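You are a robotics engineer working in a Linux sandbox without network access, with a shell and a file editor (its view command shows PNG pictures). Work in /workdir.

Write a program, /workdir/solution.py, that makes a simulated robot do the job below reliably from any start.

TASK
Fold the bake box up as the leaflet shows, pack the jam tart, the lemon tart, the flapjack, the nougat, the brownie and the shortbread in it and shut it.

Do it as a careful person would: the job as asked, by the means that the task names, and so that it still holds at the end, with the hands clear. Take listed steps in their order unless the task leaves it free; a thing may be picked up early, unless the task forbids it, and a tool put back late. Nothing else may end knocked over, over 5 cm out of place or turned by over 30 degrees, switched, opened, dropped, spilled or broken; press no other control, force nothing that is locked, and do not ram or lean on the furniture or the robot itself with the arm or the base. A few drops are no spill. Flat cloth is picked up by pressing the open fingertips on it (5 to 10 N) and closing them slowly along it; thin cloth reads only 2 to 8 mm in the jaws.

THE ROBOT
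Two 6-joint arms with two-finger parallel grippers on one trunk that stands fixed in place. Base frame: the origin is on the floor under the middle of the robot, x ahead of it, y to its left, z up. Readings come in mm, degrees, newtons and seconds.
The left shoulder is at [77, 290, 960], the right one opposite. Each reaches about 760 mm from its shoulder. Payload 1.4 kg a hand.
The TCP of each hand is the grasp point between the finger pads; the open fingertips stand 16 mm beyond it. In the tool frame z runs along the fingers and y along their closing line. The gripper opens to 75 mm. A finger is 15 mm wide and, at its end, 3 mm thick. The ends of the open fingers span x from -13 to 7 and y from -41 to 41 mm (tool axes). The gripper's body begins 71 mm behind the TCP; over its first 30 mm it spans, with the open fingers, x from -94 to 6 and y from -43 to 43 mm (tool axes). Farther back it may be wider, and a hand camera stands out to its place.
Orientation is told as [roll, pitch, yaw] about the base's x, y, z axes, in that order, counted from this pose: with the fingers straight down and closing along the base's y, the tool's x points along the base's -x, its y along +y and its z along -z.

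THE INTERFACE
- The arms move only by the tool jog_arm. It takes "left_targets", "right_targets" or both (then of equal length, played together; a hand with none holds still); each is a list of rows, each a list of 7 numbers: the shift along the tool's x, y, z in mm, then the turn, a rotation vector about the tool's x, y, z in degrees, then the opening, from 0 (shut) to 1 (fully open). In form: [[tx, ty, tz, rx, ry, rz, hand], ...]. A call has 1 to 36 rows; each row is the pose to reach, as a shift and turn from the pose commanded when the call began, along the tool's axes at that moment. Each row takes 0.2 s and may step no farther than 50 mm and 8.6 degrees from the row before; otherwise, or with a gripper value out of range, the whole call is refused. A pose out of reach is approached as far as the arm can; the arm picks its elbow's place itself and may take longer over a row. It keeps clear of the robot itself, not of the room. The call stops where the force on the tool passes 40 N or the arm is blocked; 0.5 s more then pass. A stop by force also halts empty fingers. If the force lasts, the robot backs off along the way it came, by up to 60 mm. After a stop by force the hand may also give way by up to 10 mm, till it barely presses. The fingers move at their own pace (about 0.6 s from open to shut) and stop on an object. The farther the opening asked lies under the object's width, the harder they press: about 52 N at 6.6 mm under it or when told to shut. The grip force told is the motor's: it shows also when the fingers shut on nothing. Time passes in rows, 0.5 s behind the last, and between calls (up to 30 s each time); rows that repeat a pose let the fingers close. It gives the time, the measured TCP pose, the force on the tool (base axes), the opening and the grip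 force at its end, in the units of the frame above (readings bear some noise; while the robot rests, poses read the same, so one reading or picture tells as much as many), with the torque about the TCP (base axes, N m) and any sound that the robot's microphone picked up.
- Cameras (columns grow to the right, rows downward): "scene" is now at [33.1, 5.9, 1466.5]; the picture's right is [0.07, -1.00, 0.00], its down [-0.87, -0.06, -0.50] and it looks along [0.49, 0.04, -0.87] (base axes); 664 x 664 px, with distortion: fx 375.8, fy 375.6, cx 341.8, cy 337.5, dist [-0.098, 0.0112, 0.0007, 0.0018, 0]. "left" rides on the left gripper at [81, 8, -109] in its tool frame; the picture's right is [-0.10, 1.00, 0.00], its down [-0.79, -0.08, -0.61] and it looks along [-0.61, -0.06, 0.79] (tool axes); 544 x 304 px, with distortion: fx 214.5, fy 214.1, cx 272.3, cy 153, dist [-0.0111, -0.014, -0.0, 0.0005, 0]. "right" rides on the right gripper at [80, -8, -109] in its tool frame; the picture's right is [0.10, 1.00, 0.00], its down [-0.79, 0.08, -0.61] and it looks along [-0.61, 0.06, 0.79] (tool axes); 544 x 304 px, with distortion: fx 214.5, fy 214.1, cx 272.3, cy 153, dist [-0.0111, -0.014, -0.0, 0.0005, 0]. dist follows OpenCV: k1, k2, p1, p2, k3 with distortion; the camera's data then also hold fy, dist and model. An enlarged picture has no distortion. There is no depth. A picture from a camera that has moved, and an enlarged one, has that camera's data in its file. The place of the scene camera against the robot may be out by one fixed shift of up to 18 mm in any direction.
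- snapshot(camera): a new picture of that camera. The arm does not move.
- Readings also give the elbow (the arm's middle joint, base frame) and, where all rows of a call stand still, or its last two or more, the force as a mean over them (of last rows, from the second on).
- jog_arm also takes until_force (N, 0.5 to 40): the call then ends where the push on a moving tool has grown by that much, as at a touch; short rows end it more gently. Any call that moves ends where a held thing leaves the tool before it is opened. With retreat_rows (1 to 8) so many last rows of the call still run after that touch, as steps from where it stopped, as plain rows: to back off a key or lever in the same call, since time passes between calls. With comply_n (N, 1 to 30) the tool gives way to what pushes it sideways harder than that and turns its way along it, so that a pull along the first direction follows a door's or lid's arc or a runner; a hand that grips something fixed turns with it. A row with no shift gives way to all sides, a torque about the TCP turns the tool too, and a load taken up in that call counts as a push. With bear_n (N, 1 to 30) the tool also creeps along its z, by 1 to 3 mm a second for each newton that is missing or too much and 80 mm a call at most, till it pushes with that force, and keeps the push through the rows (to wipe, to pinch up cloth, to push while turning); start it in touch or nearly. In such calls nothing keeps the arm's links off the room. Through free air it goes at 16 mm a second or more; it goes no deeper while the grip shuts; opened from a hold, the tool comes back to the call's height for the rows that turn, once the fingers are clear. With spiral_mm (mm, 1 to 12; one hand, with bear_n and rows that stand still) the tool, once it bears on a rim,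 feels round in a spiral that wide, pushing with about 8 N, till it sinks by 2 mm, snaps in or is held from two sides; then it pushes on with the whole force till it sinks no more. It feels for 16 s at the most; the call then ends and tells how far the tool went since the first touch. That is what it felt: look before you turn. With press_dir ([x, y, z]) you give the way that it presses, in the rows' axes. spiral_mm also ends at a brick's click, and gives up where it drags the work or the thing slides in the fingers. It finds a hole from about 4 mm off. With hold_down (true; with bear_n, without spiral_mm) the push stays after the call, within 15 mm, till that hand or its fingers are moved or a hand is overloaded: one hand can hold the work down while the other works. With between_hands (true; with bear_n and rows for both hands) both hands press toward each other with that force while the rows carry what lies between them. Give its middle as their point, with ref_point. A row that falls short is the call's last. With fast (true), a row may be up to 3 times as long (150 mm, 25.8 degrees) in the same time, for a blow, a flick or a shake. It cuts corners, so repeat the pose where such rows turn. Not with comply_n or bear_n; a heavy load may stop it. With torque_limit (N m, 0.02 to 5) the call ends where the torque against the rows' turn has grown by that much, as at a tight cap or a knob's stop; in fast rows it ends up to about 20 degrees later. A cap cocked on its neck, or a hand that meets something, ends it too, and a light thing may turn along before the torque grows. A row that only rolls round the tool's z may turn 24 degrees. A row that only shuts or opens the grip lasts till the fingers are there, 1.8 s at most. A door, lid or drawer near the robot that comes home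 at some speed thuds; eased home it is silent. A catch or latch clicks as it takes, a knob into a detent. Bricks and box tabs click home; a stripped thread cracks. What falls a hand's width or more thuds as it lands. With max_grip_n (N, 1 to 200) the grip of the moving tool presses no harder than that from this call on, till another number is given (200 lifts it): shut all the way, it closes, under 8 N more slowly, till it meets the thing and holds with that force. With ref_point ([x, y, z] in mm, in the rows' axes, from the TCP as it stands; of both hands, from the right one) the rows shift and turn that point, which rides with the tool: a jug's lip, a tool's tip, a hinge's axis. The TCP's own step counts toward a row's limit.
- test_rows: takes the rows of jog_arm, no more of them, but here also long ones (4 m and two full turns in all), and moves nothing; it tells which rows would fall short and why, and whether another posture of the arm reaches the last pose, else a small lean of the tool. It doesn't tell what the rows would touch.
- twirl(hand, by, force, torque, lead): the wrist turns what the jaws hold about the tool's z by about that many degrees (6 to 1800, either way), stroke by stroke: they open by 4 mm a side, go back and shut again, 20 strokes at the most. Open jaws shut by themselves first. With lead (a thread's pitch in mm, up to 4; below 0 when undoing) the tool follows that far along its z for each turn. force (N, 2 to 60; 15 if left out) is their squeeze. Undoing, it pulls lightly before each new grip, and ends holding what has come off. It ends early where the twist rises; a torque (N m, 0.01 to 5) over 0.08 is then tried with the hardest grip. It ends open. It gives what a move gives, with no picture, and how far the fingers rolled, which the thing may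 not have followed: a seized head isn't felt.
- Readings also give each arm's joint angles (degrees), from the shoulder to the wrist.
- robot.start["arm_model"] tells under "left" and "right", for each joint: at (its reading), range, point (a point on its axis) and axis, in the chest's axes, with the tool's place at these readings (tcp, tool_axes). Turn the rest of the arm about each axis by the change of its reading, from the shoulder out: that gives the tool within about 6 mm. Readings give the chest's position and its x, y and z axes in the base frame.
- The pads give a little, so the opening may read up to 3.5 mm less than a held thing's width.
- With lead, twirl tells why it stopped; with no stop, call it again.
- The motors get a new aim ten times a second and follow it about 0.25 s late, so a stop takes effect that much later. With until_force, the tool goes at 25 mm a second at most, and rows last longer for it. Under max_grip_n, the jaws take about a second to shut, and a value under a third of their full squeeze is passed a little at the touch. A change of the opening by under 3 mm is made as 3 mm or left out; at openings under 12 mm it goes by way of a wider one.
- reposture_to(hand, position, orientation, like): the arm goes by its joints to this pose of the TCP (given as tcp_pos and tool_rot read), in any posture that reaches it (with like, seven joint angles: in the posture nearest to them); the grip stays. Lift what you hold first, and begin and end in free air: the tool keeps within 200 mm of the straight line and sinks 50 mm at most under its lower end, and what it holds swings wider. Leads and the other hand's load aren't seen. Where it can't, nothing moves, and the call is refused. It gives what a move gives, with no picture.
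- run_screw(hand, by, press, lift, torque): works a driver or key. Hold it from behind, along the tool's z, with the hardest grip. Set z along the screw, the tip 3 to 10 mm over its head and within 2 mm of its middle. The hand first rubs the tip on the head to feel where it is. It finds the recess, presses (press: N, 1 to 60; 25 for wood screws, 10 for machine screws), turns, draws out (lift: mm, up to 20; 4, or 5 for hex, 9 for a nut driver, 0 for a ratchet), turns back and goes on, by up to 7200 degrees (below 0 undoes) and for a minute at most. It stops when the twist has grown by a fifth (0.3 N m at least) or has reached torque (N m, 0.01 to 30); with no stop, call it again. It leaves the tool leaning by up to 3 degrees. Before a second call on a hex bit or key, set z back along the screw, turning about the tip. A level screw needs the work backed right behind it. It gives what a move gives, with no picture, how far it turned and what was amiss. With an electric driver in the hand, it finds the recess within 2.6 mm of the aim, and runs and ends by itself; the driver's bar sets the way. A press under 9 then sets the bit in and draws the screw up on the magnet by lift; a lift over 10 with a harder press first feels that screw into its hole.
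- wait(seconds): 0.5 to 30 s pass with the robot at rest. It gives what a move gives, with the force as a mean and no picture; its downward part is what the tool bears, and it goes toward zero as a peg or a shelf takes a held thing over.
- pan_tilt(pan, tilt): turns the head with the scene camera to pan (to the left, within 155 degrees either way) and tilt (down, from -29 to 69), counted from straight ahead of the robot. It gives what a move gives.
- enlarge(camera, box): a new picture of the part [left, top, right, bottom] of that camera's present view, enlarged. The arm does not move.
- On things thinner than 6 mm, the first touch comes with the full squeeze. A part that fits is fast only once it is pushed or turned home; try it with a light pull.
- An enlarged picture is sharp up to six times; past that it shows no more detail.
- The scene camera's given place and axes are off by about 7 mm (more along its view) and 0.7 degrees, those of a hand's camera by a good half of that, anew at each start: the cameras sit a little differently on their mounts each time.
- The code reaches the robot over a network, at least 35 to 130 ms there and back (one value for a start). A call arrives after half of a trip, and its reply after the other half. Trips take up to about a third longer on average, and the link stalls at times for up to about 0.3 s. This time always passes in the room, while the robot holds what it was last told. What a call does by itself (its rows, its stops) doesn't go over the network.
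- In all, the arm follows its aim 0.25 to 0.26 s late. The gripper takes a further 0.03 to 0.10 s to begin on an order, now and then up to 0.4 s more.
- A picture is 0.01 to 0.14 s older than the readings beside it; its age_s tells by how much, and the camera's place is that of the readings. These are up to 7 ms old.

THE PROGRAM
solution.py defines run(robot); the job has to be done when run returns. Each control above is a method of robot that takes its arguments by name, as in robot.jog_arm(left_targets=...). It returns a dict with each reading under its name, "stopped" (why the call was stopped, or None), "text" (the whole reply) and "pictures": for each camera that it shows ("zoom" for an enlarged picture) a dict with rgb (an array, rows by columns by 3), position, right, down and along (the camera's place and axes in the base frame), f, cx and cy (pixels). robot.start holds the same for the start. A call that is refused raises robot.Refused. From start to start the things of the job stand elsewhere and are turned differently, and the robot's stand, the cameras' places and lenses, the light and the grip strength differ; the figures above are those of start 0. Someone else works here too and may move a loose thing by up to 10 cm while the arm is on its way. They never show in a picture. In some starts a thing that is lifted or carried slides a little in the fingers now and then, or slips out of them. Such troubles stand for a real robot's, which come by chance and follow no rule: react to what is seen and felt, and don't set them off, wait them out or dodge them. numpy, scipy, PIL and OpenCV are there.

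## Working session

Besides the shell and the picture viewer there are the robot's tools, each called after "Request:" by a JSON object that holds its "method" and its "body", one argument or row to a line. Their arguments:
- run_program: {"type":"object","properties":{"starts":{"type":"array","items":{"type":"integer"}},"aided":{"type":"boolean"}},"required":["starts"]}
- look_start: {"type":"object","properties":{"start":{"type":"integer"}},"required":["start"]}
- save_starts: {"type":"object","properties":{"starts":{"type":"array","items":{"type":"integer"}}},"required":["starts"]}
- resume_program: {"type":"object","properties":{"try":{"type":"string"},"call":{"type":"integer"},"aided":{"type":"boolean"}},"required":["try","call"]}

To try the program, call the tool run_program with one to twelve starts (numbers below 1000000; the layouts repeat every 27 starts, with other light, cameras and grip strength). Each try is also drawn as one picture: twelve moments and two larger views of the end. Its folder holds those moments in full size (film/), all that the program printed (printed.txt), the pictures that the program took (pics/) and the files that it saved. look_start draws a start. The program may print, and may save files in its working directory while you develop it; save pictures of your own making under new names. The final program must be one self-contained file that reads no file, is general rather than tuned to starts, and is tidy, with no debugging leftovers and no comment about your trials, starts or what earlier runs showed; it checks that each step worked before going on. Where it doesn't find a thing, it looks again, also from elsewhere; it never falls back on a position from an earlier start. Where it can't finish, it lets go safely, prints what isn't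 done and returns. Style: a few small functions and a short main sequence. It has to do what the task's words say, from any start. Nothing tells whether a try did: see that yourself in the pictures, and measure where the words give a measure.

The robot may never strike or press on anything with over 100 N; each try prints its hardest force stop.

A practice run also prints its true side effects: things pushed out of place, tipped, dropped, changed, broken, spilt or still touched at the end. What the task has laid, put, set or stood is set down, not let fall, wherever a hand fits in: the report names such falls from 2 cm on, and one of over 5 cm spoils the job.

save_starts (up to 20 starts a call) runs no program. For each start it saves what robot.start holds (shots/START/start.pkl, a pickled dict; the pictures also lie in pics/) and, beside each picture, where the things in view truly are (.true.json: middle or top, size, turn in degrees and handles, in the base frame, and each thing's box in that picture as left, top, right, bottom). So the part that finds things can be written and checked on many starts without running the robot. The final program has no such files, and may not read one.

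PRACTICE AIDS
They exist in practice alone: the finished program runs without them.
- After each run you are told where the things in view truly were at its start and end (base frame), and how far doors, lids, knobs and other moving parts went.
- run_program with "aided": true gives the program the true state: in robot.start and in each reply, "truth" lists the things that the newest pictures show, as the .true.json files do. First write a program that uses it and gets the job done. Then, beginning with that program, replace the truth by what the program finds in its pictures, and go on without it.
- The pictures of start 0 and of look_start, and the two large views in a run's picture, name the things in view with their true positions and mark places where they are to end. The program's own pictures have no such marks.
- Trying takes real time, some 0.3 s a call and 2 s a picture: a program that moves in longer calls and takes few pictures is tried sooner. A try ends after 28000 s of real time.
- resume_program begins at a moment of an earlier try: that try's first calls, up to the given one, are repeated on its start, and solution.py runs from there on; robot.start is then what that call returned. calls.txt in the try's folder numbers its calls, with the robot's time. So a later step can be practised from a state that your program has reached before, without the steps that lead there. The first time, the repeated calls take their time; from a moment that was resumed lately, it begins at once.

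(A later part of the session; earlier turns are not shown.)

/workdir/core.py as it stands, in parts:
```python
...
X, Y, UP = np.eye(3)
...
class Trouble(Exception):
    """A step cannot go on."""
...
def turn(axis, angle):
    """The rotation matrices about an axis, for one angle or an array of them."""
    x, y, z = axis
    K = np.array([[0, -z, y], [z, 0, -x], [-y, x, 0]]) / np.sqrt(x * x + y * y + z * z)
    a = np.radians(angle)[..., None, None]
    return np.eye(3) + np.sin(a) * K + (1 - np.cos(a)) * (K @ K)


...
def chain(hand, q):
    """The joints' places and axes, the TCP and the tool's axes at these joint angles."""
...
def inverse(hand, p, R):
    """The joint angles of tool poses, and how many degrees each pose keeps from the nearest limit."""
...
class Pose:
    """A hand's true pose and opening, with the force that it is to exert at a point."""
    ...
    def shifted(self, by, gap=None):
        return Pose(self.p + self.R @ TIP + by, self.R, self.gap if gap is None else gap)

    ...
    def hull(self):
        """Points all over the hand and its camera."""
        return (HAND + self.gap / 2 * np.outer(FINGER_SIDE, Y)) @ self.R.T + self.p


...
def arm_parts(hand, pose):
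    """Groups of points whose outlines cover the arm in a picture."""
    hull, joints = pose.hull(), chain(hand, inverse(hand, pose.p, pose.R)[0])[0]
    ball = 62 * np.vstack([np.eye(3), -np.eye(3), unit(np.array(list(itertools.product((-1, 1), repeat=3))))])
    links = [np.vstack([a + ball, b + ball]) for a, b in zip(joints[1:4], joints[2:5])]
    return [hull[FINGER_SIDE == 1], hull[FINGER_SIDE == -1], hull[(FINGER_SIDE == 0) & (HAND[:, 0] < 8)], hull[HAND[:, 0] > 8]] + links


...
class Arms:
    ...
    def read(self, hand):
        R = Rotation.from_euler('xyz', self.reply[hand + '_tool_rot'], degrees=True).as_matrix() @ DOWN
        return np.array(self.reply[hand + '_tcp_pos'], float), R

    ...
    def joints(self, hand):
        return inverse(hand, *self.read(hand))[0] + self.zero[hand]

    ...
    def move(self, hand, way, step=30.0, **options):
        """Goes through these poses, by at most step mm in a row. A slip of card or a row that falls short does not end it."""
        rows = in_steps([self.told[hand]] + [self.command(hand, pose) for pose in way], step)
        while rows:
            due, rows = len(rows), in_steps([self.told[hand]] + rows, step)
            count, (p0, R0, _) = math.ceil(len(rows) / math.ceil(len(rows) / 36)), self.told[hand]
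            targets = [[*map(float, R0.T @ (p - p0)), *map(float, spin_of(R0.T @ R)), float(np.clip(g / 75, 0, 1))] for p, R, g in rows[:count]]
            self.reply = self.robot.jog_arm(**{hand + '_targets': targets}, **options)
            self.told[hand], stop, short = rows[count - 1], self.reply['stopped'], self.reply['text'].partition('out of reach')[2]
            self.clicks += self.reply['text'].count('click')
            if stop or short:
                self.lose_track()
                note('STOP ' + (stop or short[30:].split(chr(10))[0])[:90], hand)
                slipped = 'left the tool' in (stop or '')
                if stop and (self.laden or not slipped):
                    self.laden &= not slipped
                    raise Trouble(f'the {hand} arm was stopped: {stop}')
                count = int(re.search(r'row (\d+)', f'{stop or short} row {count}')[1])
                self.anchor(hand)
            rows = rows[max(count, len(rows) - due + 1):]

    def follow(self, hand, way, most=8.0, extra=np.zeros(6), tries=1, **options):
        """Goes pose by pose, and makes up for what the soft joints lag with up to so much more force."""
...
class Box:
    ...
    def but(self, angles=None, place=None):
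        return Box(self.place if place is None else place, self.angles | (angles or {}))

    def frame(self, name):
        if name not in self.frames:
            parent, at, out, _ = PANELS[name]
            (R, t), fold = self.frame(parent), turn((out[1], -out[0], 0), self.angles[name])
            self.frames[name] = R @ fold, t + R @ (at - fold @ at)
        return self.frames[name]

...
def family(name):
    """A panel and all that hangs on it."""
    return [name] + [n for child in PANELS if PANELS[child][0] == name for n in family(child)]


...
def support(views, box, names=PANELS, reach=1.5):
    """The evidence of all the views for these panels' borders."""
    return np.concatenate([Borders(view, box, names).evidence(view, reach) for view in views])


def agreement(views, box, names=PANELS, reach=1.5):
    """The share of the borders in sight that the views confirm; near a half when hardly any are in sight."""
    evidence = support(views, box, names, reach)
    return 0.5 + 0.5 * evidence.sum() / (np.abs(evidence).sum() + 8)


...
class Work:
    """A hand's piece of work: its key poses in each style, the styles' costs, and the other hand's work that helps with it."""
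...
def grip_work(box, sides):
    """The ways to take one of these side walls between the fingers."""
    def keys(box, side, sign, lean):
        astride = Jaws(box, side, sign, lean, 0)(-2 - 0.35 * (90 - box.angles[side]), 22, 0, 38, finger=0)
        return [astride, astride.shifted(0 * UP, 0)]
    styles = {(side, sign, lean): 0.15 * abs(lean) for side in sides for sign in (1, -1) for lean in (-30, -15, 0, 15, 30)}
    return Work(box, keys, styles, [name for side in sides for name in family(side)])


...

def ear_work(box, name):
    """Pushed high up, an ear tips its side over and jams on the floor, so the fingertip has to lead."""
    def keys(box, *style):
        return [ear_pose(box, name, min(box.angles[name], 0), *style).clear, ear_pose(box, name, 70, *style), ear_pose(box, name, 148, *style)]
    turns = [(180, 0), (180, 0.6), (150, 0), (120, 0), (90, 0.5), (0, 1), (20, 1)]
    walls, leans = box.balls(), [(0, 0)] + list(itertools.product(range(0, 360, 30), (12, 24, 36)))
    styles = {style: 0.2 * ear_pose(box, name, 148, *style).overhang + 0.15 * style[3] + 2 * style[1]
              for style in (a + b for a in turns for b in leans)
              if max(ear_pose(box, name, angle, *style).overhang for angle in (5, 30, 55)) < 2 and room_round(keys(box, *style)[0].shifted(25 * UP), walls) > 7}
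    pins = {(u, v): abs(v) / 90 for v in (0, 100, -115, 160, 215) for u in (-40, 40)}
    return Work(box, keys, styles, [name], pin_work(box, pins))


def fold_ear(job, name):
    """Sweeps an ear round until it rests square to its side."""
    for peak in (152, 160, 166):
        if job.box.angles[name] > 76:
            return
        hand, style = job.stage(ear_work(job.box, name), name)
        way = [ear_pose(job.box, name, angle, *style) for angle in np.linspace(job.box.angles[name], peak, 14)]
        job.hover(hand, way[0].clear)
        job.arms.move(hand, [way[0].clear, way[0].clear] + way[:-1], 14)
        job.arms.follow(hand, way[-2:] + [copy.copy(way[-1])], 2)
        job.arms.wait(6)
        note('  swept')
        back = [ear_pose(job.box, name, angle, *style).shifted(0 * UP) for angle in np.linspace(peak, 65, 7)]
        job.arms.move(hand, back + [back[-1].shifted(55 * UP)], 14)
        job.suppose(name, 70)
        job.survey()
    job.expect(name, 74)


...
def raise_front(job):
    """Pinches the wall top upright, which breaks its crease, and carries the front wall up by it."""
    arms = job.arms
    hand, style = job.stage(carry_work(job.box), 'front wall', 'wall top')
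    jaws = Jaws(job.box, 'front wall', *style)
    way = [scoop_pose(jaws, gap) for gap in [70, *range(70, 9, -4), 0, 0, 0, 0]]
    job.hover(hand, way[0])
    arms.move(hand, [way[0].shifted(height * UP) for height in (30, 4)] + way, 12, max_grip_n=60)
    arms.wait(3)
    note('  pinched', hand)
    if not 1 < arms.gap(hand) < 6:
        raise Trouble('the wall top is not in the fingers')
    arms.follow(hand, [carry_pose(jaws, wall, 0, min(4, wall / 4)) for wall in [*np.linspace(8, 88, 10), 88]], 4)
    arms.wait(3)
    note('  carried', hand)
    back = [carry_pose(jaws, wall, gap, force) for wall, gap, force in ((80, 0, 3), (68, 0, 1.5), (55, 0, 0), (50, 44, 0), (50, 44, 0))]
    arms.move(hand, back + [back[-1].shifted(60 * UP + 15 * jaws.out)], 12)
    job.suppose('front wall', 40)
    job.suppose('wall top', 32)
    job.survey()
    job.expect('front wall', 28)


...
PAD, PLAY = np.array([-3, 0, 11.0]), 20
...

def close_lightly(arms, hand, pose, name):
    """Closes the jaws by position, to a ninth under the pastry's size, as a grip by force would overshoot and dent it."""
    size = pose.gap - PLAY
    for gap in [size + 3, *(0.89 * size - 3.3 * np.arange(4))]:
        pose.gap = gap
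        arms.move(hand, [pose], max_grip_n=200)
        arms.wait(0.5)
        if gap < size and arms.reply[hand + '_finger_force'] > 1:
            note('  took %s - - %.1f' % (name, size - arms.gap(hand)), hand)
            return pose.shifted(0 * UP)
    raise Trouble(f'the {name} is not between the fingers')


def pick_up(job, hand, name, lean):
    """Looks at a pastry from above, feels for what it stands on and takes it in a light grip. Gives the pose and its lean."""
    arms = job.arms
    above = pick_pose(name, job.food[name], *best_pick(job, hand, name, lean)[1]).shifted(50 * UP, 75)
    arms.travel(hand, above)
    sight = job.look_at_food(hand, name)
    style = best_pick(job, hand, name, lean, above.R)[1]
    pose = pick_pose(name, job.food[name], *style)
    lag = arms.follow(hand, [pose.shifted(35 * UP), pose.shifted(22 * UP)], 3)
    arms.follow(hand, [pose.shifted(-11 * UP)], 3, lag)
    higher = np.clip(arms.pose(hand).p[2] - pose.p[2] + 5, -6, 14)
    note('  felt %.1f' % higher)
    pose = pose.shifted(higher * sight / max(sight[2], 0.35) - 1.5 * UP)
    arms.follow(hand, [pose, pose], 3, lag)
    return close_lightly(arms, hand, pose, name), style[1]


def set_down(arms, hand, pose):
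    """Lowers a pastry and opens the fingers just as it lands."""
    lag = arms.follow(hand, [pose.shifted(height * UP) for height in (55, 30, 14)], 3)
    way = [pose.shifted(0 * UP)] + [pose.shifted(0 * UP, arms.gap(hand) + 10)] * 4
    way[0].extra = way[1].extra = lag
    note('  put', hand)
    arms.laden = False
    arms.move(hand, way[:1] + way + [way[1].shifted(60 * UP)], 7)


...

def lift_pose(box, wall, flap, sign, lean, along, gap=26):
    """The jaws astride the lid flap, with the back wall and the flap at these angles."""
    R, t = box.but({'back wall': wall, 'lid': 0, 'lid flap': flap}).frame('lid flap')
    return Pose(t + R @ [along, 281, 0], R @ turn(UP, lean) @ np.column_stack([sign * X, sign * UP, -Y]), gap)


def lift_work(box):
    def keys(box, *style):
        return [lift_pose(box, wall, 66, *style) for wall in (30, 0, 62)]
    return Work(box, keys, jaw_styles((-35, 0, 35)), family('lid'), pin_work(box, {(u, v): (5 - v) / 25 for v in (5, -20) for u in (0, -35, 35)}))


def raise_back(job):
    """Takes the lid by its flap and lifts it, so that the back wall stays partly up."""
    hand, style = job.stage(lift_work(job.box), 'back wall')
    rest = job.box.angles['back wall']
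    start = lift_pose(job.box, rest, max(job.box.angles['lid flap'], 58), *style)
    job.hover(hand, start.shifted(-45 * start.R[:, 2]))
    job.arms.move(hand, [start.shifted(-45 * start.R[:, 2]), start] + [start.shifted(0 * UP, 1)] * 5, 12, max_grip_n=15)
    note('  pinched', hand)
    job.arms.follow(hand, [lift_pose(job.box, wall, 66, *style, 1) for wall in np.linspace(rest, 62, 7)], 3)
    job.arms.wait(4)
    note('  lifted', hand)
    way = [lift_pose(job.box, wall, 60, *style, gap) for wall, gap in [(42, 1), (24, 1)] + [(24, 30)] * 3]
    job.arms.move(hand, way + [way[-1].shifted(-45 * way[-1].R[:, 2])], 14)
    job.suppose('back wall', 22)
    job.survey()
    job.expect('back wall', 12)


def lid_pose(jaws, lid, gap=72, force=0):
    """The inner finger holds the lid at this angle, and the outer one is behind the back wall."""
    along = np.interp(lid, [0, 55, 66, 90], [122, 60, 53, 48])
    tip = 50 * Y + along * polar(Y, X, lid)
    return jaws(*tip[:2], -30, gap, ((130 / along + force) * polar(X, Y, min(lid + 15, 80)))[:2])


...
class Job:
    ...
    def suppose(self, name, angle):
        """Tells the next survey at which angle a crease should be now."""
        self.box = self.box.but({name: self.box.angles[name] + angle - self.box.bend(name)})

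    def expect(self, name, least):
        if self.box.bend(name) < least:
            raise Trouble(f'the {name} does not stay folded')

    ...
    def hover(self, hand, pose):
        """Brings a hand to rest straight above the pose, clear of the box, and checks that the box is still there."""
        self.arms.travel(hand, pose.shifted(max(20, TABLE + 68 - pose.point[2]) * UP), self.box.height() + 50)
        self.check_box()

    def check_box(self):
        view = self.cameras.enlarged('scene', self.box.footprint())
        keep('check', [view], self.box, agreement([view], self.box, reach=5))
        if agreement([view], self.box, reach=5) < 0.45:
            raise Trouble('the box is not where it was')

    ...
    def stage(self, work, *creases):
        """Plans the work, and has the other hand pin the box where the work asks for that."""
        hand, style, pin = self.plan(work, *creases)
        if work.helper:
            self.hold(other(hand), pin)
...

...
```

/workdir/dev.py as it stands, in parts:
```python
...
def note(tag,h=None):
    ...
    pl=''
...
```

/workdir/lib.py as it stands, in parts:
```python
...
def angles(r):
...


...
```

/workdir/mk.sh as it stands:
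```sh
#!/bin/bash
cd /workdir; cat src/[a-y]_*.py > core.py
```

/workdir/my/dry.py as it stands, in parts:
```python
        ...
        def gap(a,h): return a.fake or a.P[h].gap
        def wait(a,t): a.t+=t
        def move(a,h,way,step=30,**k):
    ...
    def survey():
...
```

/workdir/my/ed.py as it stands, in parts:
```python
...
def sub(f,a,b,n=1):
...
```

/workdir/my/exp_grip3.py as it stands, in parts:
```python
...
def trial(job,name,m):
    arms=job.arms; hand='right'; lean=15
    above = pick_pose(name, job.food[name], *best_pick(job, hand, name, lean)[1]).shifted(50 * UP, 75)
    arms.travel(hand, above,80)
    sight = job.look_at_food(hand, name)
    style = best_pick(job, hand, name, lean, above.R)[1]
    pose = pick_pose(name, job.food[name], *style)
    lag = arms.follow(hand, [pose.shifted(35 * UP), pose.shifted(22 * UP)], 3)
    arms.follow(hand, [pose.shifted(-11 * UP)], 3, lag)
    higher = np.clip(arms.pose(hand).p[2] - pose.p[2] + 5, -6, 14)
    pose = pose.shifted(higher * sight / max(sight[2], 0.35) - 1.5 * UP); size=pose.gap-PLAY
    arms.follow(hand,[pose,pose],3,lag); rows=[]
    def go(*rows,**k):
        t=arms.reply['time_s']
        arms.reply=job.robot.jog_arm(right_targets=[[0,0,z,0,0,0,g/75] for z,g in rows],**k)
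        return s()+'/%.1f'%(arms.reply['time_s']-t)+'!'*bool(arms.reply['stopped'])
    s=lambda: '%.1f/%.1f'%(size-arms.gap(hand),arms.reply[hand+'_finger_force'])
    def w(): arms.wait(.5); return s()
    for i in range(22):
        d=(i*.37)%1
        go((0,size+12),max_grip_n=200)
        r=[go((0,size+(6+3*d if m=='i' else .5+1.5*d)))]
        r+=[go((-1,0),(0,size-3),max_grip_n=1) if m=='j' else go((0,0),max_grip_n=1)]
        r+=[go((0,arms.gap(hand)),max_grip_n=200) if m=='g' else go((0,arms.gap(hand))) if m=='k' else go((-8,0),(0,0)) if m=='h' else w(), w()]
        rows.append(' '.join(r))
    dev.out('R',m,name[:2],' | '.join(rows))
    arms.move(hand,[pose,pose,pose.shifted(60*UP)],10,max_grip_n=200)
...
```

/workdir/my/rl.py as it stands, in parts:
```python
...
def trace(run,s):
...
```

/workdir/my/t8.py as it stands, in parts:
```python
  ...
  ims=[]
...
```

```bash
cd /workdir/my; cat > es.py <<'E'
from rl import *
import collections
R=collections.defaultdict(list)
for run in map(int,sys.argv[1:]):
  for d in sorted(glob.glob('../runs/%03d_*'%run)):
    s=int(d.split('start')[1]); L=open(d+'/log.txt').read(); ev={}
    for part in L.split('== ')[1:]:
        if not part.startswith('fold_ear'): continue
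        name=part.split("'")[1]
        for k,m in enumerate(re.finditer(r"plan -?\d+ (left|right) \(([^)]*)\)(?:(?!plan).)*?#(\d+) +swept.*?#(\d+) +s\d+ .*?E=(\d+)",part,re.S)):
            ev[int(m[3])]=(name,m[2],k,int(m[4]),int(m[5]))
    w=None
    for n,nm,A,box,true,food in trace(run,s):
        if n in ev: w=ev[n]; peak=box.angles[w[0]]; side=box.angles[w[0].split()[0]+' side']
        if w and n==w[3]: R[w[0].split()[1],w[1]].append((s,w[2],peak,box.angles[w[0]],w[4],side)); w=None
for k in sorted(R):
    a=np.array(R[k]); print(k,len(a),'peak',np.percentile(a[:,2],[0,50,100]).round(),'rest %.0f seen %+.0f'%(np.median(a[:,3]),np.median(a[:,4]-a[:,3])),[('%d:%.0f>%.0f/%.0f'%(r[0],r[2],r[3],r[5])) for r in a if r[3]<83][:5])
E
python3 es.py 76 79 81
```

```text
('back', '0, 1, 0, 0') 3 peak [-37. -36. 156.] rest -36 seen +124 ['86:-37>-37/79', '147:-36>-36/82']
('back', '120, 0, 180, 12') 6 peak [-39. 140. 154.] rest 82 seen -0 ['156:-39>-39/89', '165:-36>-36/82', '165:139>81/82']
('back', '150, 0, 180, 12') 6 peak [142. 145. 147.] rest 86 seen -1 ['132:142>76/84']
('back', '180, 0, 120, 12') 4 peak [145. 149. 150.] rest 88 seen -0 []
('back', '180, 0, 150, 12') 6 peak [146. 149. 156.] rest 88 seen -1 []
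('back', '180, 0, 180, 12') 14 peak [-85. 150. 157.] rest 88 seen -1 ['118:-83>-3/93', '90:-37>-36/81', '139:-37>-37/82', '171:-85>-5/97']
('back', '180, 0, 180, 24') 10 peak [150. 154. 159.] rest 91 seen -1 []
('back', '180, 0, 60, 24') 3 peak [ -0.  90. 153.] rest 52 seen -1 ['179:-0>-1/91', '179:90>52/92', '179:153>83/94']
('back', '180, 0.6, 0, 0') 20 peak [-35. 152. 161.] rest 90 seen -1 ['153:-35>-35/82']
('back', '180, 0.6, 120, 12') 2 peak [148. 149. 149.] rest 88 seen -0 []
('back', '180, 0.6, 150, 12') 2 peak [151. 152. 152.] rest 90 seen -1 []
('back', '180, 0.6, 60, 24') 1 peak [148. 148. 148.] rest 87 seen -2 []
('back', '90, 0.5, 180, 24') 1 peak [127. 127. 127.] rest 73 seen -1 ['142:127>73/88']
('front', '0, 1, 0, 0') 12 peak [ 74. 107. 157.] rest 63 seen +3 ['142:74>44/85', '151:103>60/92', '151:107>63/92', '175:108>62/92', '175:105>62/92']
('front', '0, 1, 120, 12') 1 peak [81. 81. 81.] rest 46 seen +2 ['184:81>46/92']
('front', '0, 1, 150, 36') 2 peak [ 96.  98. 100.] rest 55 seen +4 ['47:96>54/83', '47:100>56/82']
('front', '0, 1, 180, 12') 23 peak [119. 126. 157.] rest 74 seen +2 ['118:134>79/90', '38:123>72/89', '86:121>71/91', '86:131>78/90', '90:119>70/92']
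('front', '0, 1, 180, 24') 1 peak [126. 126. 126.] rest 74 seen +1 ['181:126>74/86']
('front', '0, 1, 180, 36') 1 peak [137. 137. 137.] rest 77 seen +2 ['47:137>77/77']
('front', '120, 0, 150, 12') 2 peak [118. 119. 120.] rest 70 seen +2 ['171:118>69/91', '183:120>70/85']
('front', '120, 0, 180, 12') 13 peak [121. 146. 162.] rest 86 seen +2 ['118:121>71/87', '38:131>77/91', '151:126>74/81', '156:139>82/90', '175:138>81/81']
('front', '120, 0, 180, 24') 6 peak [-13. 128. 134.] rest 75 seen +2 ['107:127>74/86', '132:131>77/86', '57:129>76/86', '86:-10>-10/92', '86:134>78/82']
('front', '120, 0, 180, 36') 3 peak [122. 128. 128.] rest 76 seen +2 ['47:128>72/87', '47:122>76/84', '181:128>78/80']
('front', '150, 0, 0, 0') 10 peak [147. 149. 151.] rest 88 seen +1 []
('front', '180, 0, 0, 0') 1 peak [149. 149. 149.] rest 88 seen -3 []
('front', '180, 0, 120, 12') 2 peak [145. 145. 145.] rest 85 seen -0 []
('front', '180, 0, 120, 24') 1 peak [145. 145. 145.] rest 85 seen +0 []
('front', '180, 0, 150, 12') 2 peak [144. 145. 146.] rest 85 seen +2 []
('front', '180, 0, 180, 24') 2 peak [151. 151. 151.] rest 89 seen +1 []
('front', '180, 0, 60, 12') 1 peak [57. 57. 57.] rest 32 seen +1 ['160:57>32/88']
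('front', '180, 0, 90, 12') 1 peak [147. 147. 147.] rest 85 seen +0 []
('front', '180, 0, 90, 24') 3 peak [ 97. 157. 160.] rest 92 seen +1 ['147:97>56/89']
('front', '180, 0.6, 150, 24') 1 peak [146. 146. 146.] rest 82 seen +1 ['107:146>82/82']
('front', '180, 0.6, 180, 24') 2 peak [154. 155. 156.] rest 88 seen -1 []
('front', '90, 0.5, 180, 12') 4 peak [131. 133. 135.] rest 78 seen +1 ['104:131>77/87', '139:134>79/83', '145:135>79/77', '185:133>78/79']
('front', '90, 0.5, 180, 24') 7 peak [129. 130. 135.] rest 76 seen +2 ['59:129>75/84', '96:133>78/88', '135:130>75/86', '143:130>75/88', '164:133>78/88']
('front', '90, 0.5, 180, 36') 6 peak [122. 126. 129.] rest 75 seen +1 ['107:122>71/90', '142:127>75/86', '147:129>75/84', '153:122>73/88', '176:126>75/88']
```

```bash
cd /workdir; for s in 175 165; do grep -E "LBE|RBE|back ear" runs/081_start$s/log.txt | cut -c1-120 | head -12; done; sed -n 40,97p src/b_box.py; sed -n 205,262p src/c_see.py
```

```text
292 #129   tilted | LFE -7 LS 138 LBE -7  g 28.8 f 3
294 #131   over 28.1 [-1.2, -0.6, 22.7] | LFE -9 LBE -9  g 28.8 f 3
303 #137   s11 0.96 [1 0 1] LS=77 | LFE 0 LS 77 LBE 0  
319 #142   tilted | LFE -11 LS 140 LBE -11  g 35.6 f 3
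326 #144   over 35.2 [0.8, 3.6, 26.2] | LFE -28 LS 146 LBE -28  g 35.6 f 4
336 #150   s12 0.96 [2 0 1] LS=87 | LFE -13 LS 87 LBE -13  
437 #190   tilted | RFE -6 RS 138 RBE -6  g 34.0 f 2
445 #192   over 32.4 [2.1, -1.3, 25.4] | RFE -40 RS 152 RBE -40  g 32.0 f 4
455 #198   s16 0.93 [1 0 0] RS=89 !RFE=1 !RBE=-1 | RFE -19 RS 89 RBE -20  
486 #208   s17 0.95 [0 1 0] RFE=-24 !RBE=-1 | LS 87  
528 #226   s18 0.95 [1 1 0] RFE=83 !RBE=-0 | RFE 81  
528 #226 04:14 == fold_ear ('right back ear',) |   
157 #75   tilted | LFE -3 LS 136 LBE -3  g 21.6 f 4
167 #83   s6 0.97 [ 1 -1  0] LS=76 | LFE -1 LS 76 LBE -1  
181 #88   tilted | LFE -15 LS 142 LBE -15  g 35.2 f 4
188 #90   over 34.7 [2.3, 1.8, 28.6] | LFE -75 LS 160 LBE -75  g 34.8 f 1
196 #96   s7 0.94 [1 0 0] LS=93 !LFE=-2 !LBE=-2 | LFE -36 LS 92 LBE -36  
221 #107   s8 0.88 [ 0 -1  0] !LS=117 !LFE=-3 !LBE=-1 RS=17 | RS 18  
245 #118   s9 0.87 [1 1 0] !LS=117 !LFE=-3 !LBE=-2 RS=37 | RS 39  
272 #131   s10 0.89 [ 0 -1  0] !LS=116 !LFE=-3 !LBE=-1 RS=74 | RS 73  
286 #136   tilted | RFE -8 RS 139 RBE -8  g 34.0 f 2
294 #138   over 33.4 [1.5, -2.2, 26.6] | RFE -38 RS 151 RBE -38  g 34.6 f 5
302 #144   s11 0.91 [1 0 0] !LS=117 !LFE=-2 !LBE=-1 RS=88 | RFE -16 RS 88 RBE -16 [421 249 -99   0] 
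302 #144 04:10 == fold_ear ('left back ear',) |   
        self.angles = {name: 0.0 for name in PANELS} | (angles or {})
        self.frames = {'base': (turn(UP, self.place[2]), np.array([*self.place[:2], TABLE + CARD / 2]))}

    def but(self, angles=None, place=None):
        return Box(self.place if place is None else place, self.angles | (angles or {}))

    def frame(self, name):
        if name not in self.frames:
            parent, at, out, _ = PANELS[name]
            (R, t), fold = self.frame(parent), turn((out[1], -out[0], 0), self.angles[name])
            self.frames[name] = R @ fold, t + R @ (at - fold @ at)
        return self.frames[name]

    def at(self, u, v, height=0.0):
        """The point so high over the table at these coordinates of the base."""
        R, t = self.frame('base')
        return t + R @ [u, v, height - CARD / 2]

    def crease(self, name):
        """A crease's middle, the way its flap points when unfolded, and the way it folds."""
        parent, at, out, _ = PANELS[name]
        R, t = self.frame(parent)
        return t + R @ at, R @ out, R[:, 2]

    def bend(self, name):
        """A flap's angle; the two creases of the wall top count as one."""
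        return self.angles[name] + (self.angles['inner wall'] if name == 'wall top' else 0)

    def loose(self):
        """The creases that do not keep their angle exactly: the folded ones, and the ears on a folded side."""
        folded = {name for name in PANELS if abs(self.bend(name)) > 4}
        return [name for name in PANELS if name in folded or PANELS[name][0] in folded & {*SIDES, 'wall top'}]

    def balls(self, without=()):
        """Small balls along all edges that stand up from the table."""
        points = [[0, 0, 0]]
        for name in PANELS.keys() - set(without):
            R, t = self.frame(name)
            points += [p for p in rim(name, 10) @ R.T + t if p[2] > TABLE + 10]
        return np.c_[points, np.full(len(points), 1.5)]

    def height(self):
        return self.footprint()[:, 2].max() - TABLE

    def footprint(self, names=PANELS):
        """Points along the panels' edges."""
        return np.vstack([rim(name, 40) @ self.frame(name)[0].T + self.frame(name)[1] for name in names])


def rim(name, step):
    corners = np.c_[PANELS[name][3], np.zeros(len(PANELS[name][3]))]
    return np.vstack([np.linspace(a, b, 1 + int(np.linalg.norm(a - b) / step), endpoint=False)
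                      for a, b in zip(corners, np.roll(corners, 1, 0))])


def family(name):
    """A panel and all that hangs on it."""
    return [name] + [n for child in PANELS if PANELS[child][0] == name for n in family(child)]
    x = 0 * spread
    for reach in reaches:
        (cameras, model), parts = state(x * spread), []
        for camera, own in zip(cameras, np.eye(len(views))):
            borders = Borders(camera, model, names)
            slopes, (offsets, drops) = borders.slopes(camera, model, pivot, loose), borders.find(camera, reach)
            parts.append((np.c_[slopes[:, :3], np.kron(own, slopes[:, 3:9]), slopes[:, 9:]] * spread,
                          np.nan_to_num(offsets), borders.weights * (drops > 0.04)))
        (slopes, offsets, weights), step = map(np.concatenate, zip(*parts)), 0 * x
        for _ in range(5):
            weighted = slopes.T * weights / (4 + (5 * (slopes @ step - offsets) / reach) ** 2)
            step = np.linalg.solve(weighted @ slopes + np.eye(len(x)), weighted @ offsets - x)
        x += step
    return state(x * spread)


def match(views, box, slack, names=(), span=24, turn_span=6):
    """Fits the box to the views: first the panels that cannot have turned far, then the named creases."""
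    def merit(fit):
        return support(*fit, steady).sum() - 10 * np.linalg.norm((fit[1].place - box.place)[:2]) / span
    steady = PANELS.keys() - {child for name in names for child in family(name)}
    fits = [refine(views[:1], guess, slack[:9], (), steady, (12, 8) * (span > 50) + (6, 6, 4, 2.5, 1.5))
            for guess in (box, *likely_places(views[0], box, span, turn_span, steady))]
    return match_creases(*refine(views, max(fits, key=merit)[1], slack, (), steady, (8, 6, 4, 2.5, 1.5)), slack, names)


def match_creases(views, box, slack, names):
    """Fits the named creases anew, whatever their angles were thought to be."""
    def merit(fit):
        return support(*fit).sum() - 0.1 * sum(abs(fit[1].angles[name] - box.angles[name]) for name in names)
    best = box
    for name in names:
        if PANELS[name][0] not in names:
            linked = [child for child in family(name) if child in names]
            guesses = [best, *likely_angles(views, best, linked)]
            views, best = max((refine(views, guess, np.array(slack) / 2, linked, reaches=(5, 3, 1.5)) for guess in guesses), key=merit)
    return views, best


def level_grid(middle, span, step):
    offsets = np.arange(-span, span + 0.1, step)
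    return middle + offsets[:, None, None] * X + offsets[:, None] * Y


def opened(mask, size):
    return cv2.morphologyEx(np.uint8(mask), cv2.MORPH_OPEN, np.ones((size, size)))


def filled(mask):
    """The convex hull of each patch of a mask."""
    hulls = [cv2.convexHull(patch) for patch in cv2.findContours(np.uint8(mask), cv2.RETR_EXTERNAL, cv2.CHAIN_APPROX_SIMPLE)[0]]
    return cv2.drawContours(np.zeros(mask.shape, 'u1'), hulls, -1, 1, -1) > 0


def depth_in(mask):
    """How far inside a mask of 4 mm cells each cell lies; below 0 outside it."""
    inside, outside = (np.minimum(cv2.distanceTransform(np.uint8(part), cv2.DIST_L2, 5), 250) for part in (mask, ~mask))
    return 4 * (inside - outside)
```

```bash
cd /workdir; grep -E "LBE|left back ear" runs/081_start175/log.txt | sed -n 7,16p | cut -c1-120; echo; grep -E "RBE|right back ear" runs/081_start165/log.txt | sed -n 4,10p | cut -c1-120; grep -E "!LS" runs/081_start165/log.txt | tail -n 2 | cut -c1-120
```

```text
580 #244 04:15 == fold_ear ('left back ear',) |   
611 #254   swept | LS 81 LBE 145  
629 #262   s20 0.96 [1 1 0] LBE=84 | LBE 86  
1414 #585   slid | LFE 80 LS 84 LBE 75 [374 127  -6   1] g 2.4 f 15
1762 #741   s54 0.84 [-1  0  0] !BW=27 !LID=0 !LF=59 | LBE 83 LID 23 BW 10  
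2120 #930   s77 0.85 [0 1 0] BW=15 LID=39 | LBE 86 LID 40 BW 14 LF 53 [368 133   5   0] 
2324 #1038   s82 0.85 [0 1 0] BW=11 LID=52 !LBE=94 |   
2420 #1085 04:54 END cpu 195 {'LFE': 90, 'IW': 99, 'WT': 80, 'FW': 90, 'LS': 89, 'RFE': 90, 'RS': 90, 'LBE': 85, 'LLW': 

541 #236 04:15 == fold_ear ('right back ear',) |   
622 #266   swept | RS 82 RBE 139  
639 #274   s20 0.96 [ 0 -1  0] RBE=80 | RBE 81  
1591 #725 04:37 END cpu 139 {'RFE': 90, 'RS': 89, 'FW': 90, 'WT': 80, 'IW': 99, 'RBE': 81, 'BW': 21, 'LFE': 90, 'LS': 91
272 #131   s10 0.89 [ 0 -1  0] !LS=116 !LFE=-3 !LBE=-1 RS=74 | RS 73  
302 #144   s11 0.91 [1 0 0] !LS=117 !LFE=-2 !LBE=-1 RS=88 | RFE -16 RS 88 RBE -16 [421 249 -99   0] 
```

```bash
cd /workdir; grep -B1 "#585" runs/081_start175/log.txt | cut -c1-120; cat my/ed.py; PYTHONPATH=my python3 - <<'E'
from ed import *
sub(A,'''    links = [np.vstack([a + ball, b + ball]) for a, b in zip(joints[1:4], joints[2:5])]
''','''    kink = 0.73 * joints[2] + 0.27 * joints[3] + 0.18 * np.cross(joints[3] - joints[2], axes[2])
    links = [np.vstack([end + ball for end in ends]) for ends in (joints[1:3], [kink, *joints[2:4]], joints[3:5])]
''')
sub(A,"hull, joints = pose.hull(), chain(hand, inverse(hand, pose.p, pose.R)[0])[0]\n","hull, (joints, axes) = pose.hull(), chain(hand, inverse(hand, pose.p, pose.R)[0])[:2]\n")
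sub(A,'''                slipped = 'left the tool' in (stop or '')
                if stop and (self.laden or not slipped):
                    self.laden &= not slipped
                    raise''','''                lost = self.laden and (self.gap(hand) < 12 or self.reply[hand + '_finger_force'] < 0.3)
                if stop and (lost or 'left the tool' not in stop):
                    self.laden &= not lost
                    raise''')
s=open(F).read(); a=s.index('def close_lightly'); b=s.index('def pick_up')
open(F,'w').write(s[:a]+'''def close_lightly(arms, hand, pose, lag):
    """Shuts the jaws with the least force from the pastry's size on. They go by jerks, so a firm grip is held where it is."""
    size = pose.gap - PLAY
    for force in (1, 1.5, 2):
        arms.follow(hand, [pose, pose], 3, lag)
        for pose.gap, most in ((size + 0.5, 200), (0, force)):
            arms.move(hand, [pose], max_grip_n=most)
        note('  took it - - %.1f' % (size - arms.gap(hand)), hand)
        if size - 13 < arms.gap(hand) < size - 4:
            pose.gap = arms.gap(hand)
            arms.move(hand, [pose], max_grip_n=200)
        if size - 13 < arms.gap(hand) < size - 1.4:
            return pose.shifted(0 * UP)
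        pose = pose.shifted(2 * UP, size + 10)
    raise Trouble('the fingers do not close on the pastry')


'''+s[b:])
sub(F,'''    pose = pose.shifted(higher * sight / max(sight[2], 0.35) - 1.5 * UP)
    arms.follow(hand, [pose, pose], 3, lag)
    return close_lightly(arms, hand, pose, name), style[1]''','''    return close_lightly(arms, hand, pose.shifted(higher * sight / max(sight[2], 0.35) - UP), lag), style[1]''')
sub(F,'''    arms.move(hand, way[:1] + way + [way[1].shifted(60 * UP)], 7)
''','''    arms.move(hand, way[:1] + way, 7)
    arms.move(hand, [way[1].shifted(60 * UP)], 7, max_grip_n=200)
''')
sub(H,"if agreement([view], self.box, reach=5) < 0.45:","if support([view], self.box, reach=5).sum() < -25:")
sub(D,"return Work(box, keys, styles, [name for side in sides for name in family(side)])","return Work(box, keys, styles, sides)")
sub(E,"def ear_work(box, name):","def ear_work(box, name, failed=()):")
sub(E,"+ 0.15 * style[3] + 2 * style[1]\n","+ 2 * style[1] + 0.02 * abs(style[2] - 180) + 0.15 * style[3] + 5 * failed.count(style)\n")
sub(E,'''    for peak in (152, 160, 166):
        if job.box.angles[name] > 76:
            return
        hand, style = job.stage(ear_work(job.box, name), name)''','''    failed, wanted = [], 83 if 'back' in name else 76
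    for again, peak in enumerate((152, 160, 166, 166)):
        if job.box.angles[name] > wanted - again:
            return
        hand, style = job.stage(ear_work(job.box, name, failed), name)''')
sub(E,'''        job.suppose(name, 70)
        job.survey()
''','''        job.suppose(name, 70)
        job.survey()
        failed += [style] * bool(job.box.angles[name] < 69 or again)
''')
sub(G,'''def lift_pose(box, wall, flap, sign, lean, along, gap=26):
    """The jaws astride the lid flap, with the back wall and the flap at these angles."""
    R, t = box.but({'back wall': wall, 'lid': 0, 'lid flap': flap}).frame('lid flap')
    return Pose(t + R @ [along, 281, 0], R @ turn(UP, lean) @ np.column_stack([sign * X, sign * UP, -Y]), gap)
''','''def lift_pose(box, angles, sign, lean, along, gap=26, pull=0):
    """The jaws astride the lid flap, pulling along the lid, with the back wall, the lid and the flap at these angles."""
    box = box.but(dict(zip(('back wall', 'lid', 'lid flap'), angles)))
    R, t = box.frame('lid flap')
    return Pose(t + R @ [along, 281, 0], R @ turn(UP, lean) @ np.column_stack([sign * X, sign * UP, -Y]), gap, pull * box.frame('lid')[0][:, 1])
''')
sub(G,"return [lift_pose(box, wall, 66, *style) for wall in (30, 0, 62)]","return [lift_pose(box, (*angles, 66), *style) for angles in ((30, 0), (box.angles['back wall'], box.angles['lid']), (60, 0))]")
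s=open(G).read(); a=s.index('def raise_back'); b=s.index('def lid_pose')
open(G,'w').write(s[:a]+'''def raise_back(job):
    """Takes the lid by its flap and lifts it taut, so that the back wall stays partly up."""
    if job.box.angles['back wall'] >= 16:
        return
    hand, style = job.stage(lift_work(job.box), 'back wall', 'lid')
    rest = job.box.angles['back wall'], job.box.angles['lid'], max(job.box.angles['lid flap'], 58)
    start = lift_pose(job.box, rest, *style)
    job.hover(hand, start.shifted(-45 * start.R[:, 2]))
    job.arms.move(hand, [start.shifted(-45 * start.R[:, 2]), start] + [start.shifted(0 * UP, 1)] * 5, 12, max_grip_n=15)
    note('  pinched', hand)
    job.arms.follow(hand, [lift_pose(job.box, (*angles, 66), *style, 1, 4) for angles in np.linspace(rest[:2], (60, 0), 7)], 3)
    job.arms.wait(4)
    note('  lifted', hand)
    way = [lift_pose(job.box, (wall, 0, 60), *style, gap) for wall, gap in [(42, 1), (24, 1)] + [(24, 30)] * 3]
    job.arms.move(hand, way + [way[-1].shifted(-45 * way[-1].R[:, 2])], 14)
    job.suppose('back wall', 24)
    job.survey()
    job.expect('back wall', 16)


'''+s[b:])
sub(G,'''    arms = job.arms
    rear, style''','''    arms = job.arms
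    raise_back(job)
    rear, style''')
E
./mk.sh; cat my/dry.py; cd my; python3 dry.py 175 2>&1 | tail -25 | cut -c1-150
```

```text
1399 #581 plan -26 -> 25 (array([-20., -60.,  40.]), 'left', ('left side', 1, 30)) |   
1414 #585   slid | LFE 80 LS 84 LBE 75 [374 127  -6   1] g 2.4 f 15
import os; os.chdir('/workdir')
def sub(f,a,b,n=1):
    s=open(f).read()
    if a not in s: print('!!MISSING',f,a[:70]); return
    open(f,'w').write(s.replace(a,b) if n==0 else s.replace(a,b,n))
def between(f,a,b,new):
    s=open(f).read()
    if a not in s or (b and b not in s[s.index(a):]): print('!!MISSING',f,a[:50],b); open('my/lost.txt','a').write(new); return
    i=s.index(a); j=s.index(b,i) if b else len(s); open(f,'w').write(s[:i]+new+s[j:])
A,B,C,CF,CV,D,E,F,G,H=['src/%s.py'%n for n in 'a_arm b_box c_see c_seefood c_view d_plan e_fold f_pack g_shut h_job'.split()]
import os; os.environ['OMP_NUM_THREADS']=os.environ['OPENBLAS_NUM_THREADS']='1'
from t8 import *
import core,sys
from multiprocessing import Pool
cv2.setNumThreads(1)
import dev
def table(s):
    f='/workdir/my/tab%d.pkl'%s
    if not os.path.exists(f):
        v=start(s); v.blank_out(BOARD); T=layout(s); b=Box((*T['bake box']['centre'][:2],T['bake box']['yaw'])); M=TableMap(v,b); g=M.grid
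        P=np.array([T[n]['centre'] for n in FOOD]); c=P.mean(0); ax=np.linalg.svd((P-c)[:,:2])[2]; q=(g-c)[...,:2]@ax.T
        col=v.colours(g); wood=(col[...,0]>150)&(col[...,0]>col[...,2]*1.2)&np.isfinite(v.sample(v.project(g)))
        rows=np.nonzero(opened(wood,9)[:,60:300].sum(1)>25)[0]; front=g[rows.min(),0,0]
        far=max(b.footprint()[:,0].max()+35,640)
        M.top=depth_in((g[...,0]>front)&(g[...,1]>-480)&(g[...,1]<720)); M.things=depth_in((np.abs(q)<[120,85]).all(-1)|((g[...,0]>far)&(g[...,1]>-50)&(g[...,1]<400)))
        M.front=front; pickle.dump(M,open(f,'wb'))
    return pickle.load(open(f,'rb'))
def one(s):
    log=[]; core.note=lambda t,h=None: log.append(t); core.keep=core.zoom=lambda *a:0
    T=layout(s)
    class Rb:
        class Refused(Exception): pass
    class FA(Arms):
        def __init__(a):
            a.P=dict(PARKED); a.zero={h:np.zeros(6) for h in HANDS}; a.usual_zero=dict(a.zero); a.unsure=set(); a.laden=False; a.told={h:(0,0,75) for h in HANDS}; a.t=0; a.trail=dict(a.zero)
            a.reply={h+k:2 for h in HANDS for k in('_force','_finger_force')}; a.low=99; a.room=999; a.fake=None
        def read(a,h): return a.P[h].p,a.P[h].R
        def pose(a,h): return a.P[h].shifted(0*UP)
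        def gap(a,h): return a.fake or a.P[h].gap
        def wait(a,t): a.t+=t
        def move(a,h,way,step=30,**k):
            a.t+=.6+.2*len(in_steps([(x.p,x.R,x.gap) for x in [a.P[h]]+way],step))
            w=min(way,key=lambda x:reach(h,[x]))
            if reach(h,[w])<a.low:
                q,m=inverse(h,w.p,w.R); a.why=('board' if m>reach(h,[w])+1e-6 else 'j%d=%.0f'%((k:=np.minimum(q-LIMITS[0],LIMITS[1]-q).argmin()),q[k]))+'z%.0f'%(w.p[2]-TABLE)+h[0]+'g%.0f'%w.gap
            a.low=min(a.low,reach(h,way)); idle=arm_balls(other(h),[a.P[other(h)]]); a.room=min(a.room,clearance(arm_balls(h,way[::3]),idle))
            a.clicks+=2*(way[-1].gap==40 and way[-1].force[2]<-15)
            a.P[h]=way[-1]; a.told[h]=(0,0,way[-1].gap)
    job=Job.__new__(Job); job.robot=Rb; job.arms=A=FA(); job.held=None; job.table=table(s); job.box=Box((*T['bake box']['centre'][:2],T['bake box']['yaw']))
    job.food={n:np.array([*T[n]['centre'][:2],TRAY,T[n]['yaw']]) for n in FOOD}; inb=set()
    cnt={}; A.clicks=0
    def survey():
        job.clear(*HANDS)
        if job.creases_at_work==('wall top','inner wall'): job.box=job.box.but({'inner wall':20}); return
        for n in job.creases_at_work[:1]:
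            if n=='front wall' and job.box.angles[n]>80: return
            pass
            cnt[n]=cnt.get(n,0)+1
            if cnt[n]==2 or n in EARS or n=='front wall' and cnt[n]==1: job.box=job.box.but({n:{'wall top':50,'front wall':50,'lid flap':58,'back wall':90}.get(n,87)})
    job.survey=survey; job.look_at_food=job.check_box=lambda *a:UP; job.packed={}
    def ff(n=None):
        job.clear(*HANDS)
        for m in inb: job.food[m]=np.r_[job.box.at(*FOOD[m].slot),0]
        return job.food if n else {}
    job.find_food=ff
    row=[]; t0=time.time(); slides=0
    for step,*d in steps(job):
        if step is get_ready: continue
        log.clear(); A.low=99; A.room=999; A.fake={lock_front:9,pack:30,raise_front:2.5,square_side:2.5,raise_back:2.5}.get(step)
        sl=Job.slide
        def slide(*a):
            f,A.fake=A.fake,2.5; sl(job,*a); A.fake=f
        job.slide=slide
        tag=''.join(w[0] for w in d[0].split()).upper() if d else step.__name__
        try: step(job,*d); err=''
        except Trouble as e: err=' !!'+str(e)
        if step is pack: inb.add(d[0])
        n=sum('->' in l for l in log); slides+=n; pl=[l for l in log if l.startswith('plan') and '->' not in l]; sc=float(pl[-1].split()[1]) if pl else -99
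        if VERB: print(tag,[l for l in log if l.startswith('p')],job.box.place,'low %.0f room %.0f'%(A.low,A.room),err)
        if sc<8 or A.low<-5 or A.room<10 or err: row.append('%s%s(%.0f%s%s)%s'%(tag,'>'*n,sc,' l%.0f %s'%(A.low,A.why) if A.low<-5 else '',' r%.0f'%A.room if A.room<10 else '',err))
        if err: row.append(str(job.box.place)); break
    return '%d f%d %ds cpu%d sl%d %s'%(s,job.table.front,A.t,time.time()-t0,slides,' '.join(row))
S=[int(a) for a in sys.argv[1:]] or range(27); VERB=len(S)==1
if __name__=='__main__':
    for r in (map(one,S) if VERB else Pool(2).imap(one,S)): print(r,flush=True)
Traceback (most recent call last):
  File "/workdir/my/dry.py", line 75, in <module>
    for r in (map(one,S) if VERB else Pool(2).imap(one,S)): print(r,flush=True)
              ^^^^^^^^^^^^^^^^^^^^^^^^^^^^^^^^^^^^^^^^^^^
  File "/workdir/my/dry.py", line 39, in one
    job=Job.__new__(Job); job.robot=Rb; job.arms=A=FA(); job.held=None; job.table=table(s); job.box=Box((*T['bake box']['centre'][:2],T['bake box']['y
                                                                                  ~~~~~^^^
  File "/workdir/my/dry.py", line 10, in table
    v=start(s); v.blank_out(BOARD); T=layout(s); b=Box((*T['bake box']['centre'][:2],T['bake box']['yaw'])); M=TableMap(v,b); g=M.grid
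  File "/workdir/my/t8.py", line 5, in start
    st=pickle.load(open(f'/workdir/shots/{s}/start.pkl','rb')); pic=st['pictures']['scene']
                   ~~~~^^^^^^^^^^^^^^^^^^^^^^^^^^^^^^^^^^^^^^
FileNotFoundError: [Errno 2] No such file or directory: '/workdir/shots/175/start.pkl'
```

```bash
cd /workdir/my; nproc; python3 - <<'E'
s=open('dry.py').read()
s=s.replace("            a.P[h]=way[-1];","            if k.get('max_grip_n')==200 and a.fake and a.fake>12 and way[-1].gap%1==.5: a.fake=way[-1].gap-3.5\n            a.P[h]=way[-1];")
open('dry.py','w').write(s)
E
timeout 560 python3 dry.py 1 3 5 8 10 13 14 17 20 23 25 26 2>&1 | cut -c1-200
```

```text
2
multiprocessing.pool.RemoteTraceback: 
"""
Traceback (most recent call last):
  File "/workdir/my/dry.py", line 66, in one
    try: step(job,*d); err=''
         ~~~~^^^^^^^^
  File "/workdir/core.py", line 1118, in fold_flap
    hand, style = job.stage(flap_work(job.box, name, failed), name)
                  ~~~~~~~~~^^^^^^^^^^^^^^^^^^^^^^^^^^^^^^^^^^^^^^^^
  File "/workdir/core.py", line 1688, in stage
    hand, style, pin = self.plan(work, *creases)
                       ~~~~~~~~~^^^^^^^^^^^^^^^^
  File "/workdir/core.py", line 1678, in plan
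    self.slide(*move)
    ~~~~~~~~~~^^^^^^^
  File "/workdir/my/dry.py", line 63, in slide
    f,A.fake=A.fake,2.5; sl(job,*a); A.fake=f
                         ~~^^^^^^^^
  File "/workdir/core.py", line 1659, in slide
    self.hover(hand, way[0][0])
    ~~~~~~~~~~^^^^^^^^^^^^^^^^^
  File "/workdir/core.py", line 1631, in hover
    self.arms.travel(hand, pose.shifted(max(20, TABLE + 68 - pose.point[2]) * UP), self.box.height() + 50)
    ~~~~~~~~~~~~~~~~^^^^^^^^^^^^^^^^^^^^^^^^^^^^^^^^^^^^^^^^^^^^^^^^^^^^^^^^^^^^^^^^^^^^^^^^^^^^^^^^^^^^^^
  File "/workdir/core.py", line 267, in travel
    self.move(hand, way, 45)
    ~~~~~~~~~^^^^^^^^^^^^^^^
  File "/workdir/my/dry.py", line 38, in move
    if k.get('max_grip_n')==200 and a.fake and a.fake>12 and way[-1].gap%1==.5: a.fake=way[-1].gap-3.5
       ^^^^^
AttributeError: 'numpy.int64' object has no attribute 'get'
"""

The above exception was the direct cause of the following exception:

Traceback (most recent call last):
  File "/workdir/my/dry.py", line 76, in <module>
    for r in (map(one,S) if VERB else Pool(2).imap(one,S)): print(r,flush=True)
              ^^^^^^^^^^^^^^^^^^^^^^^^^^^^^^^^^^^^^^^^^^^
AttributeError: 'numpy.int64' object has no attribute 'get'
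```

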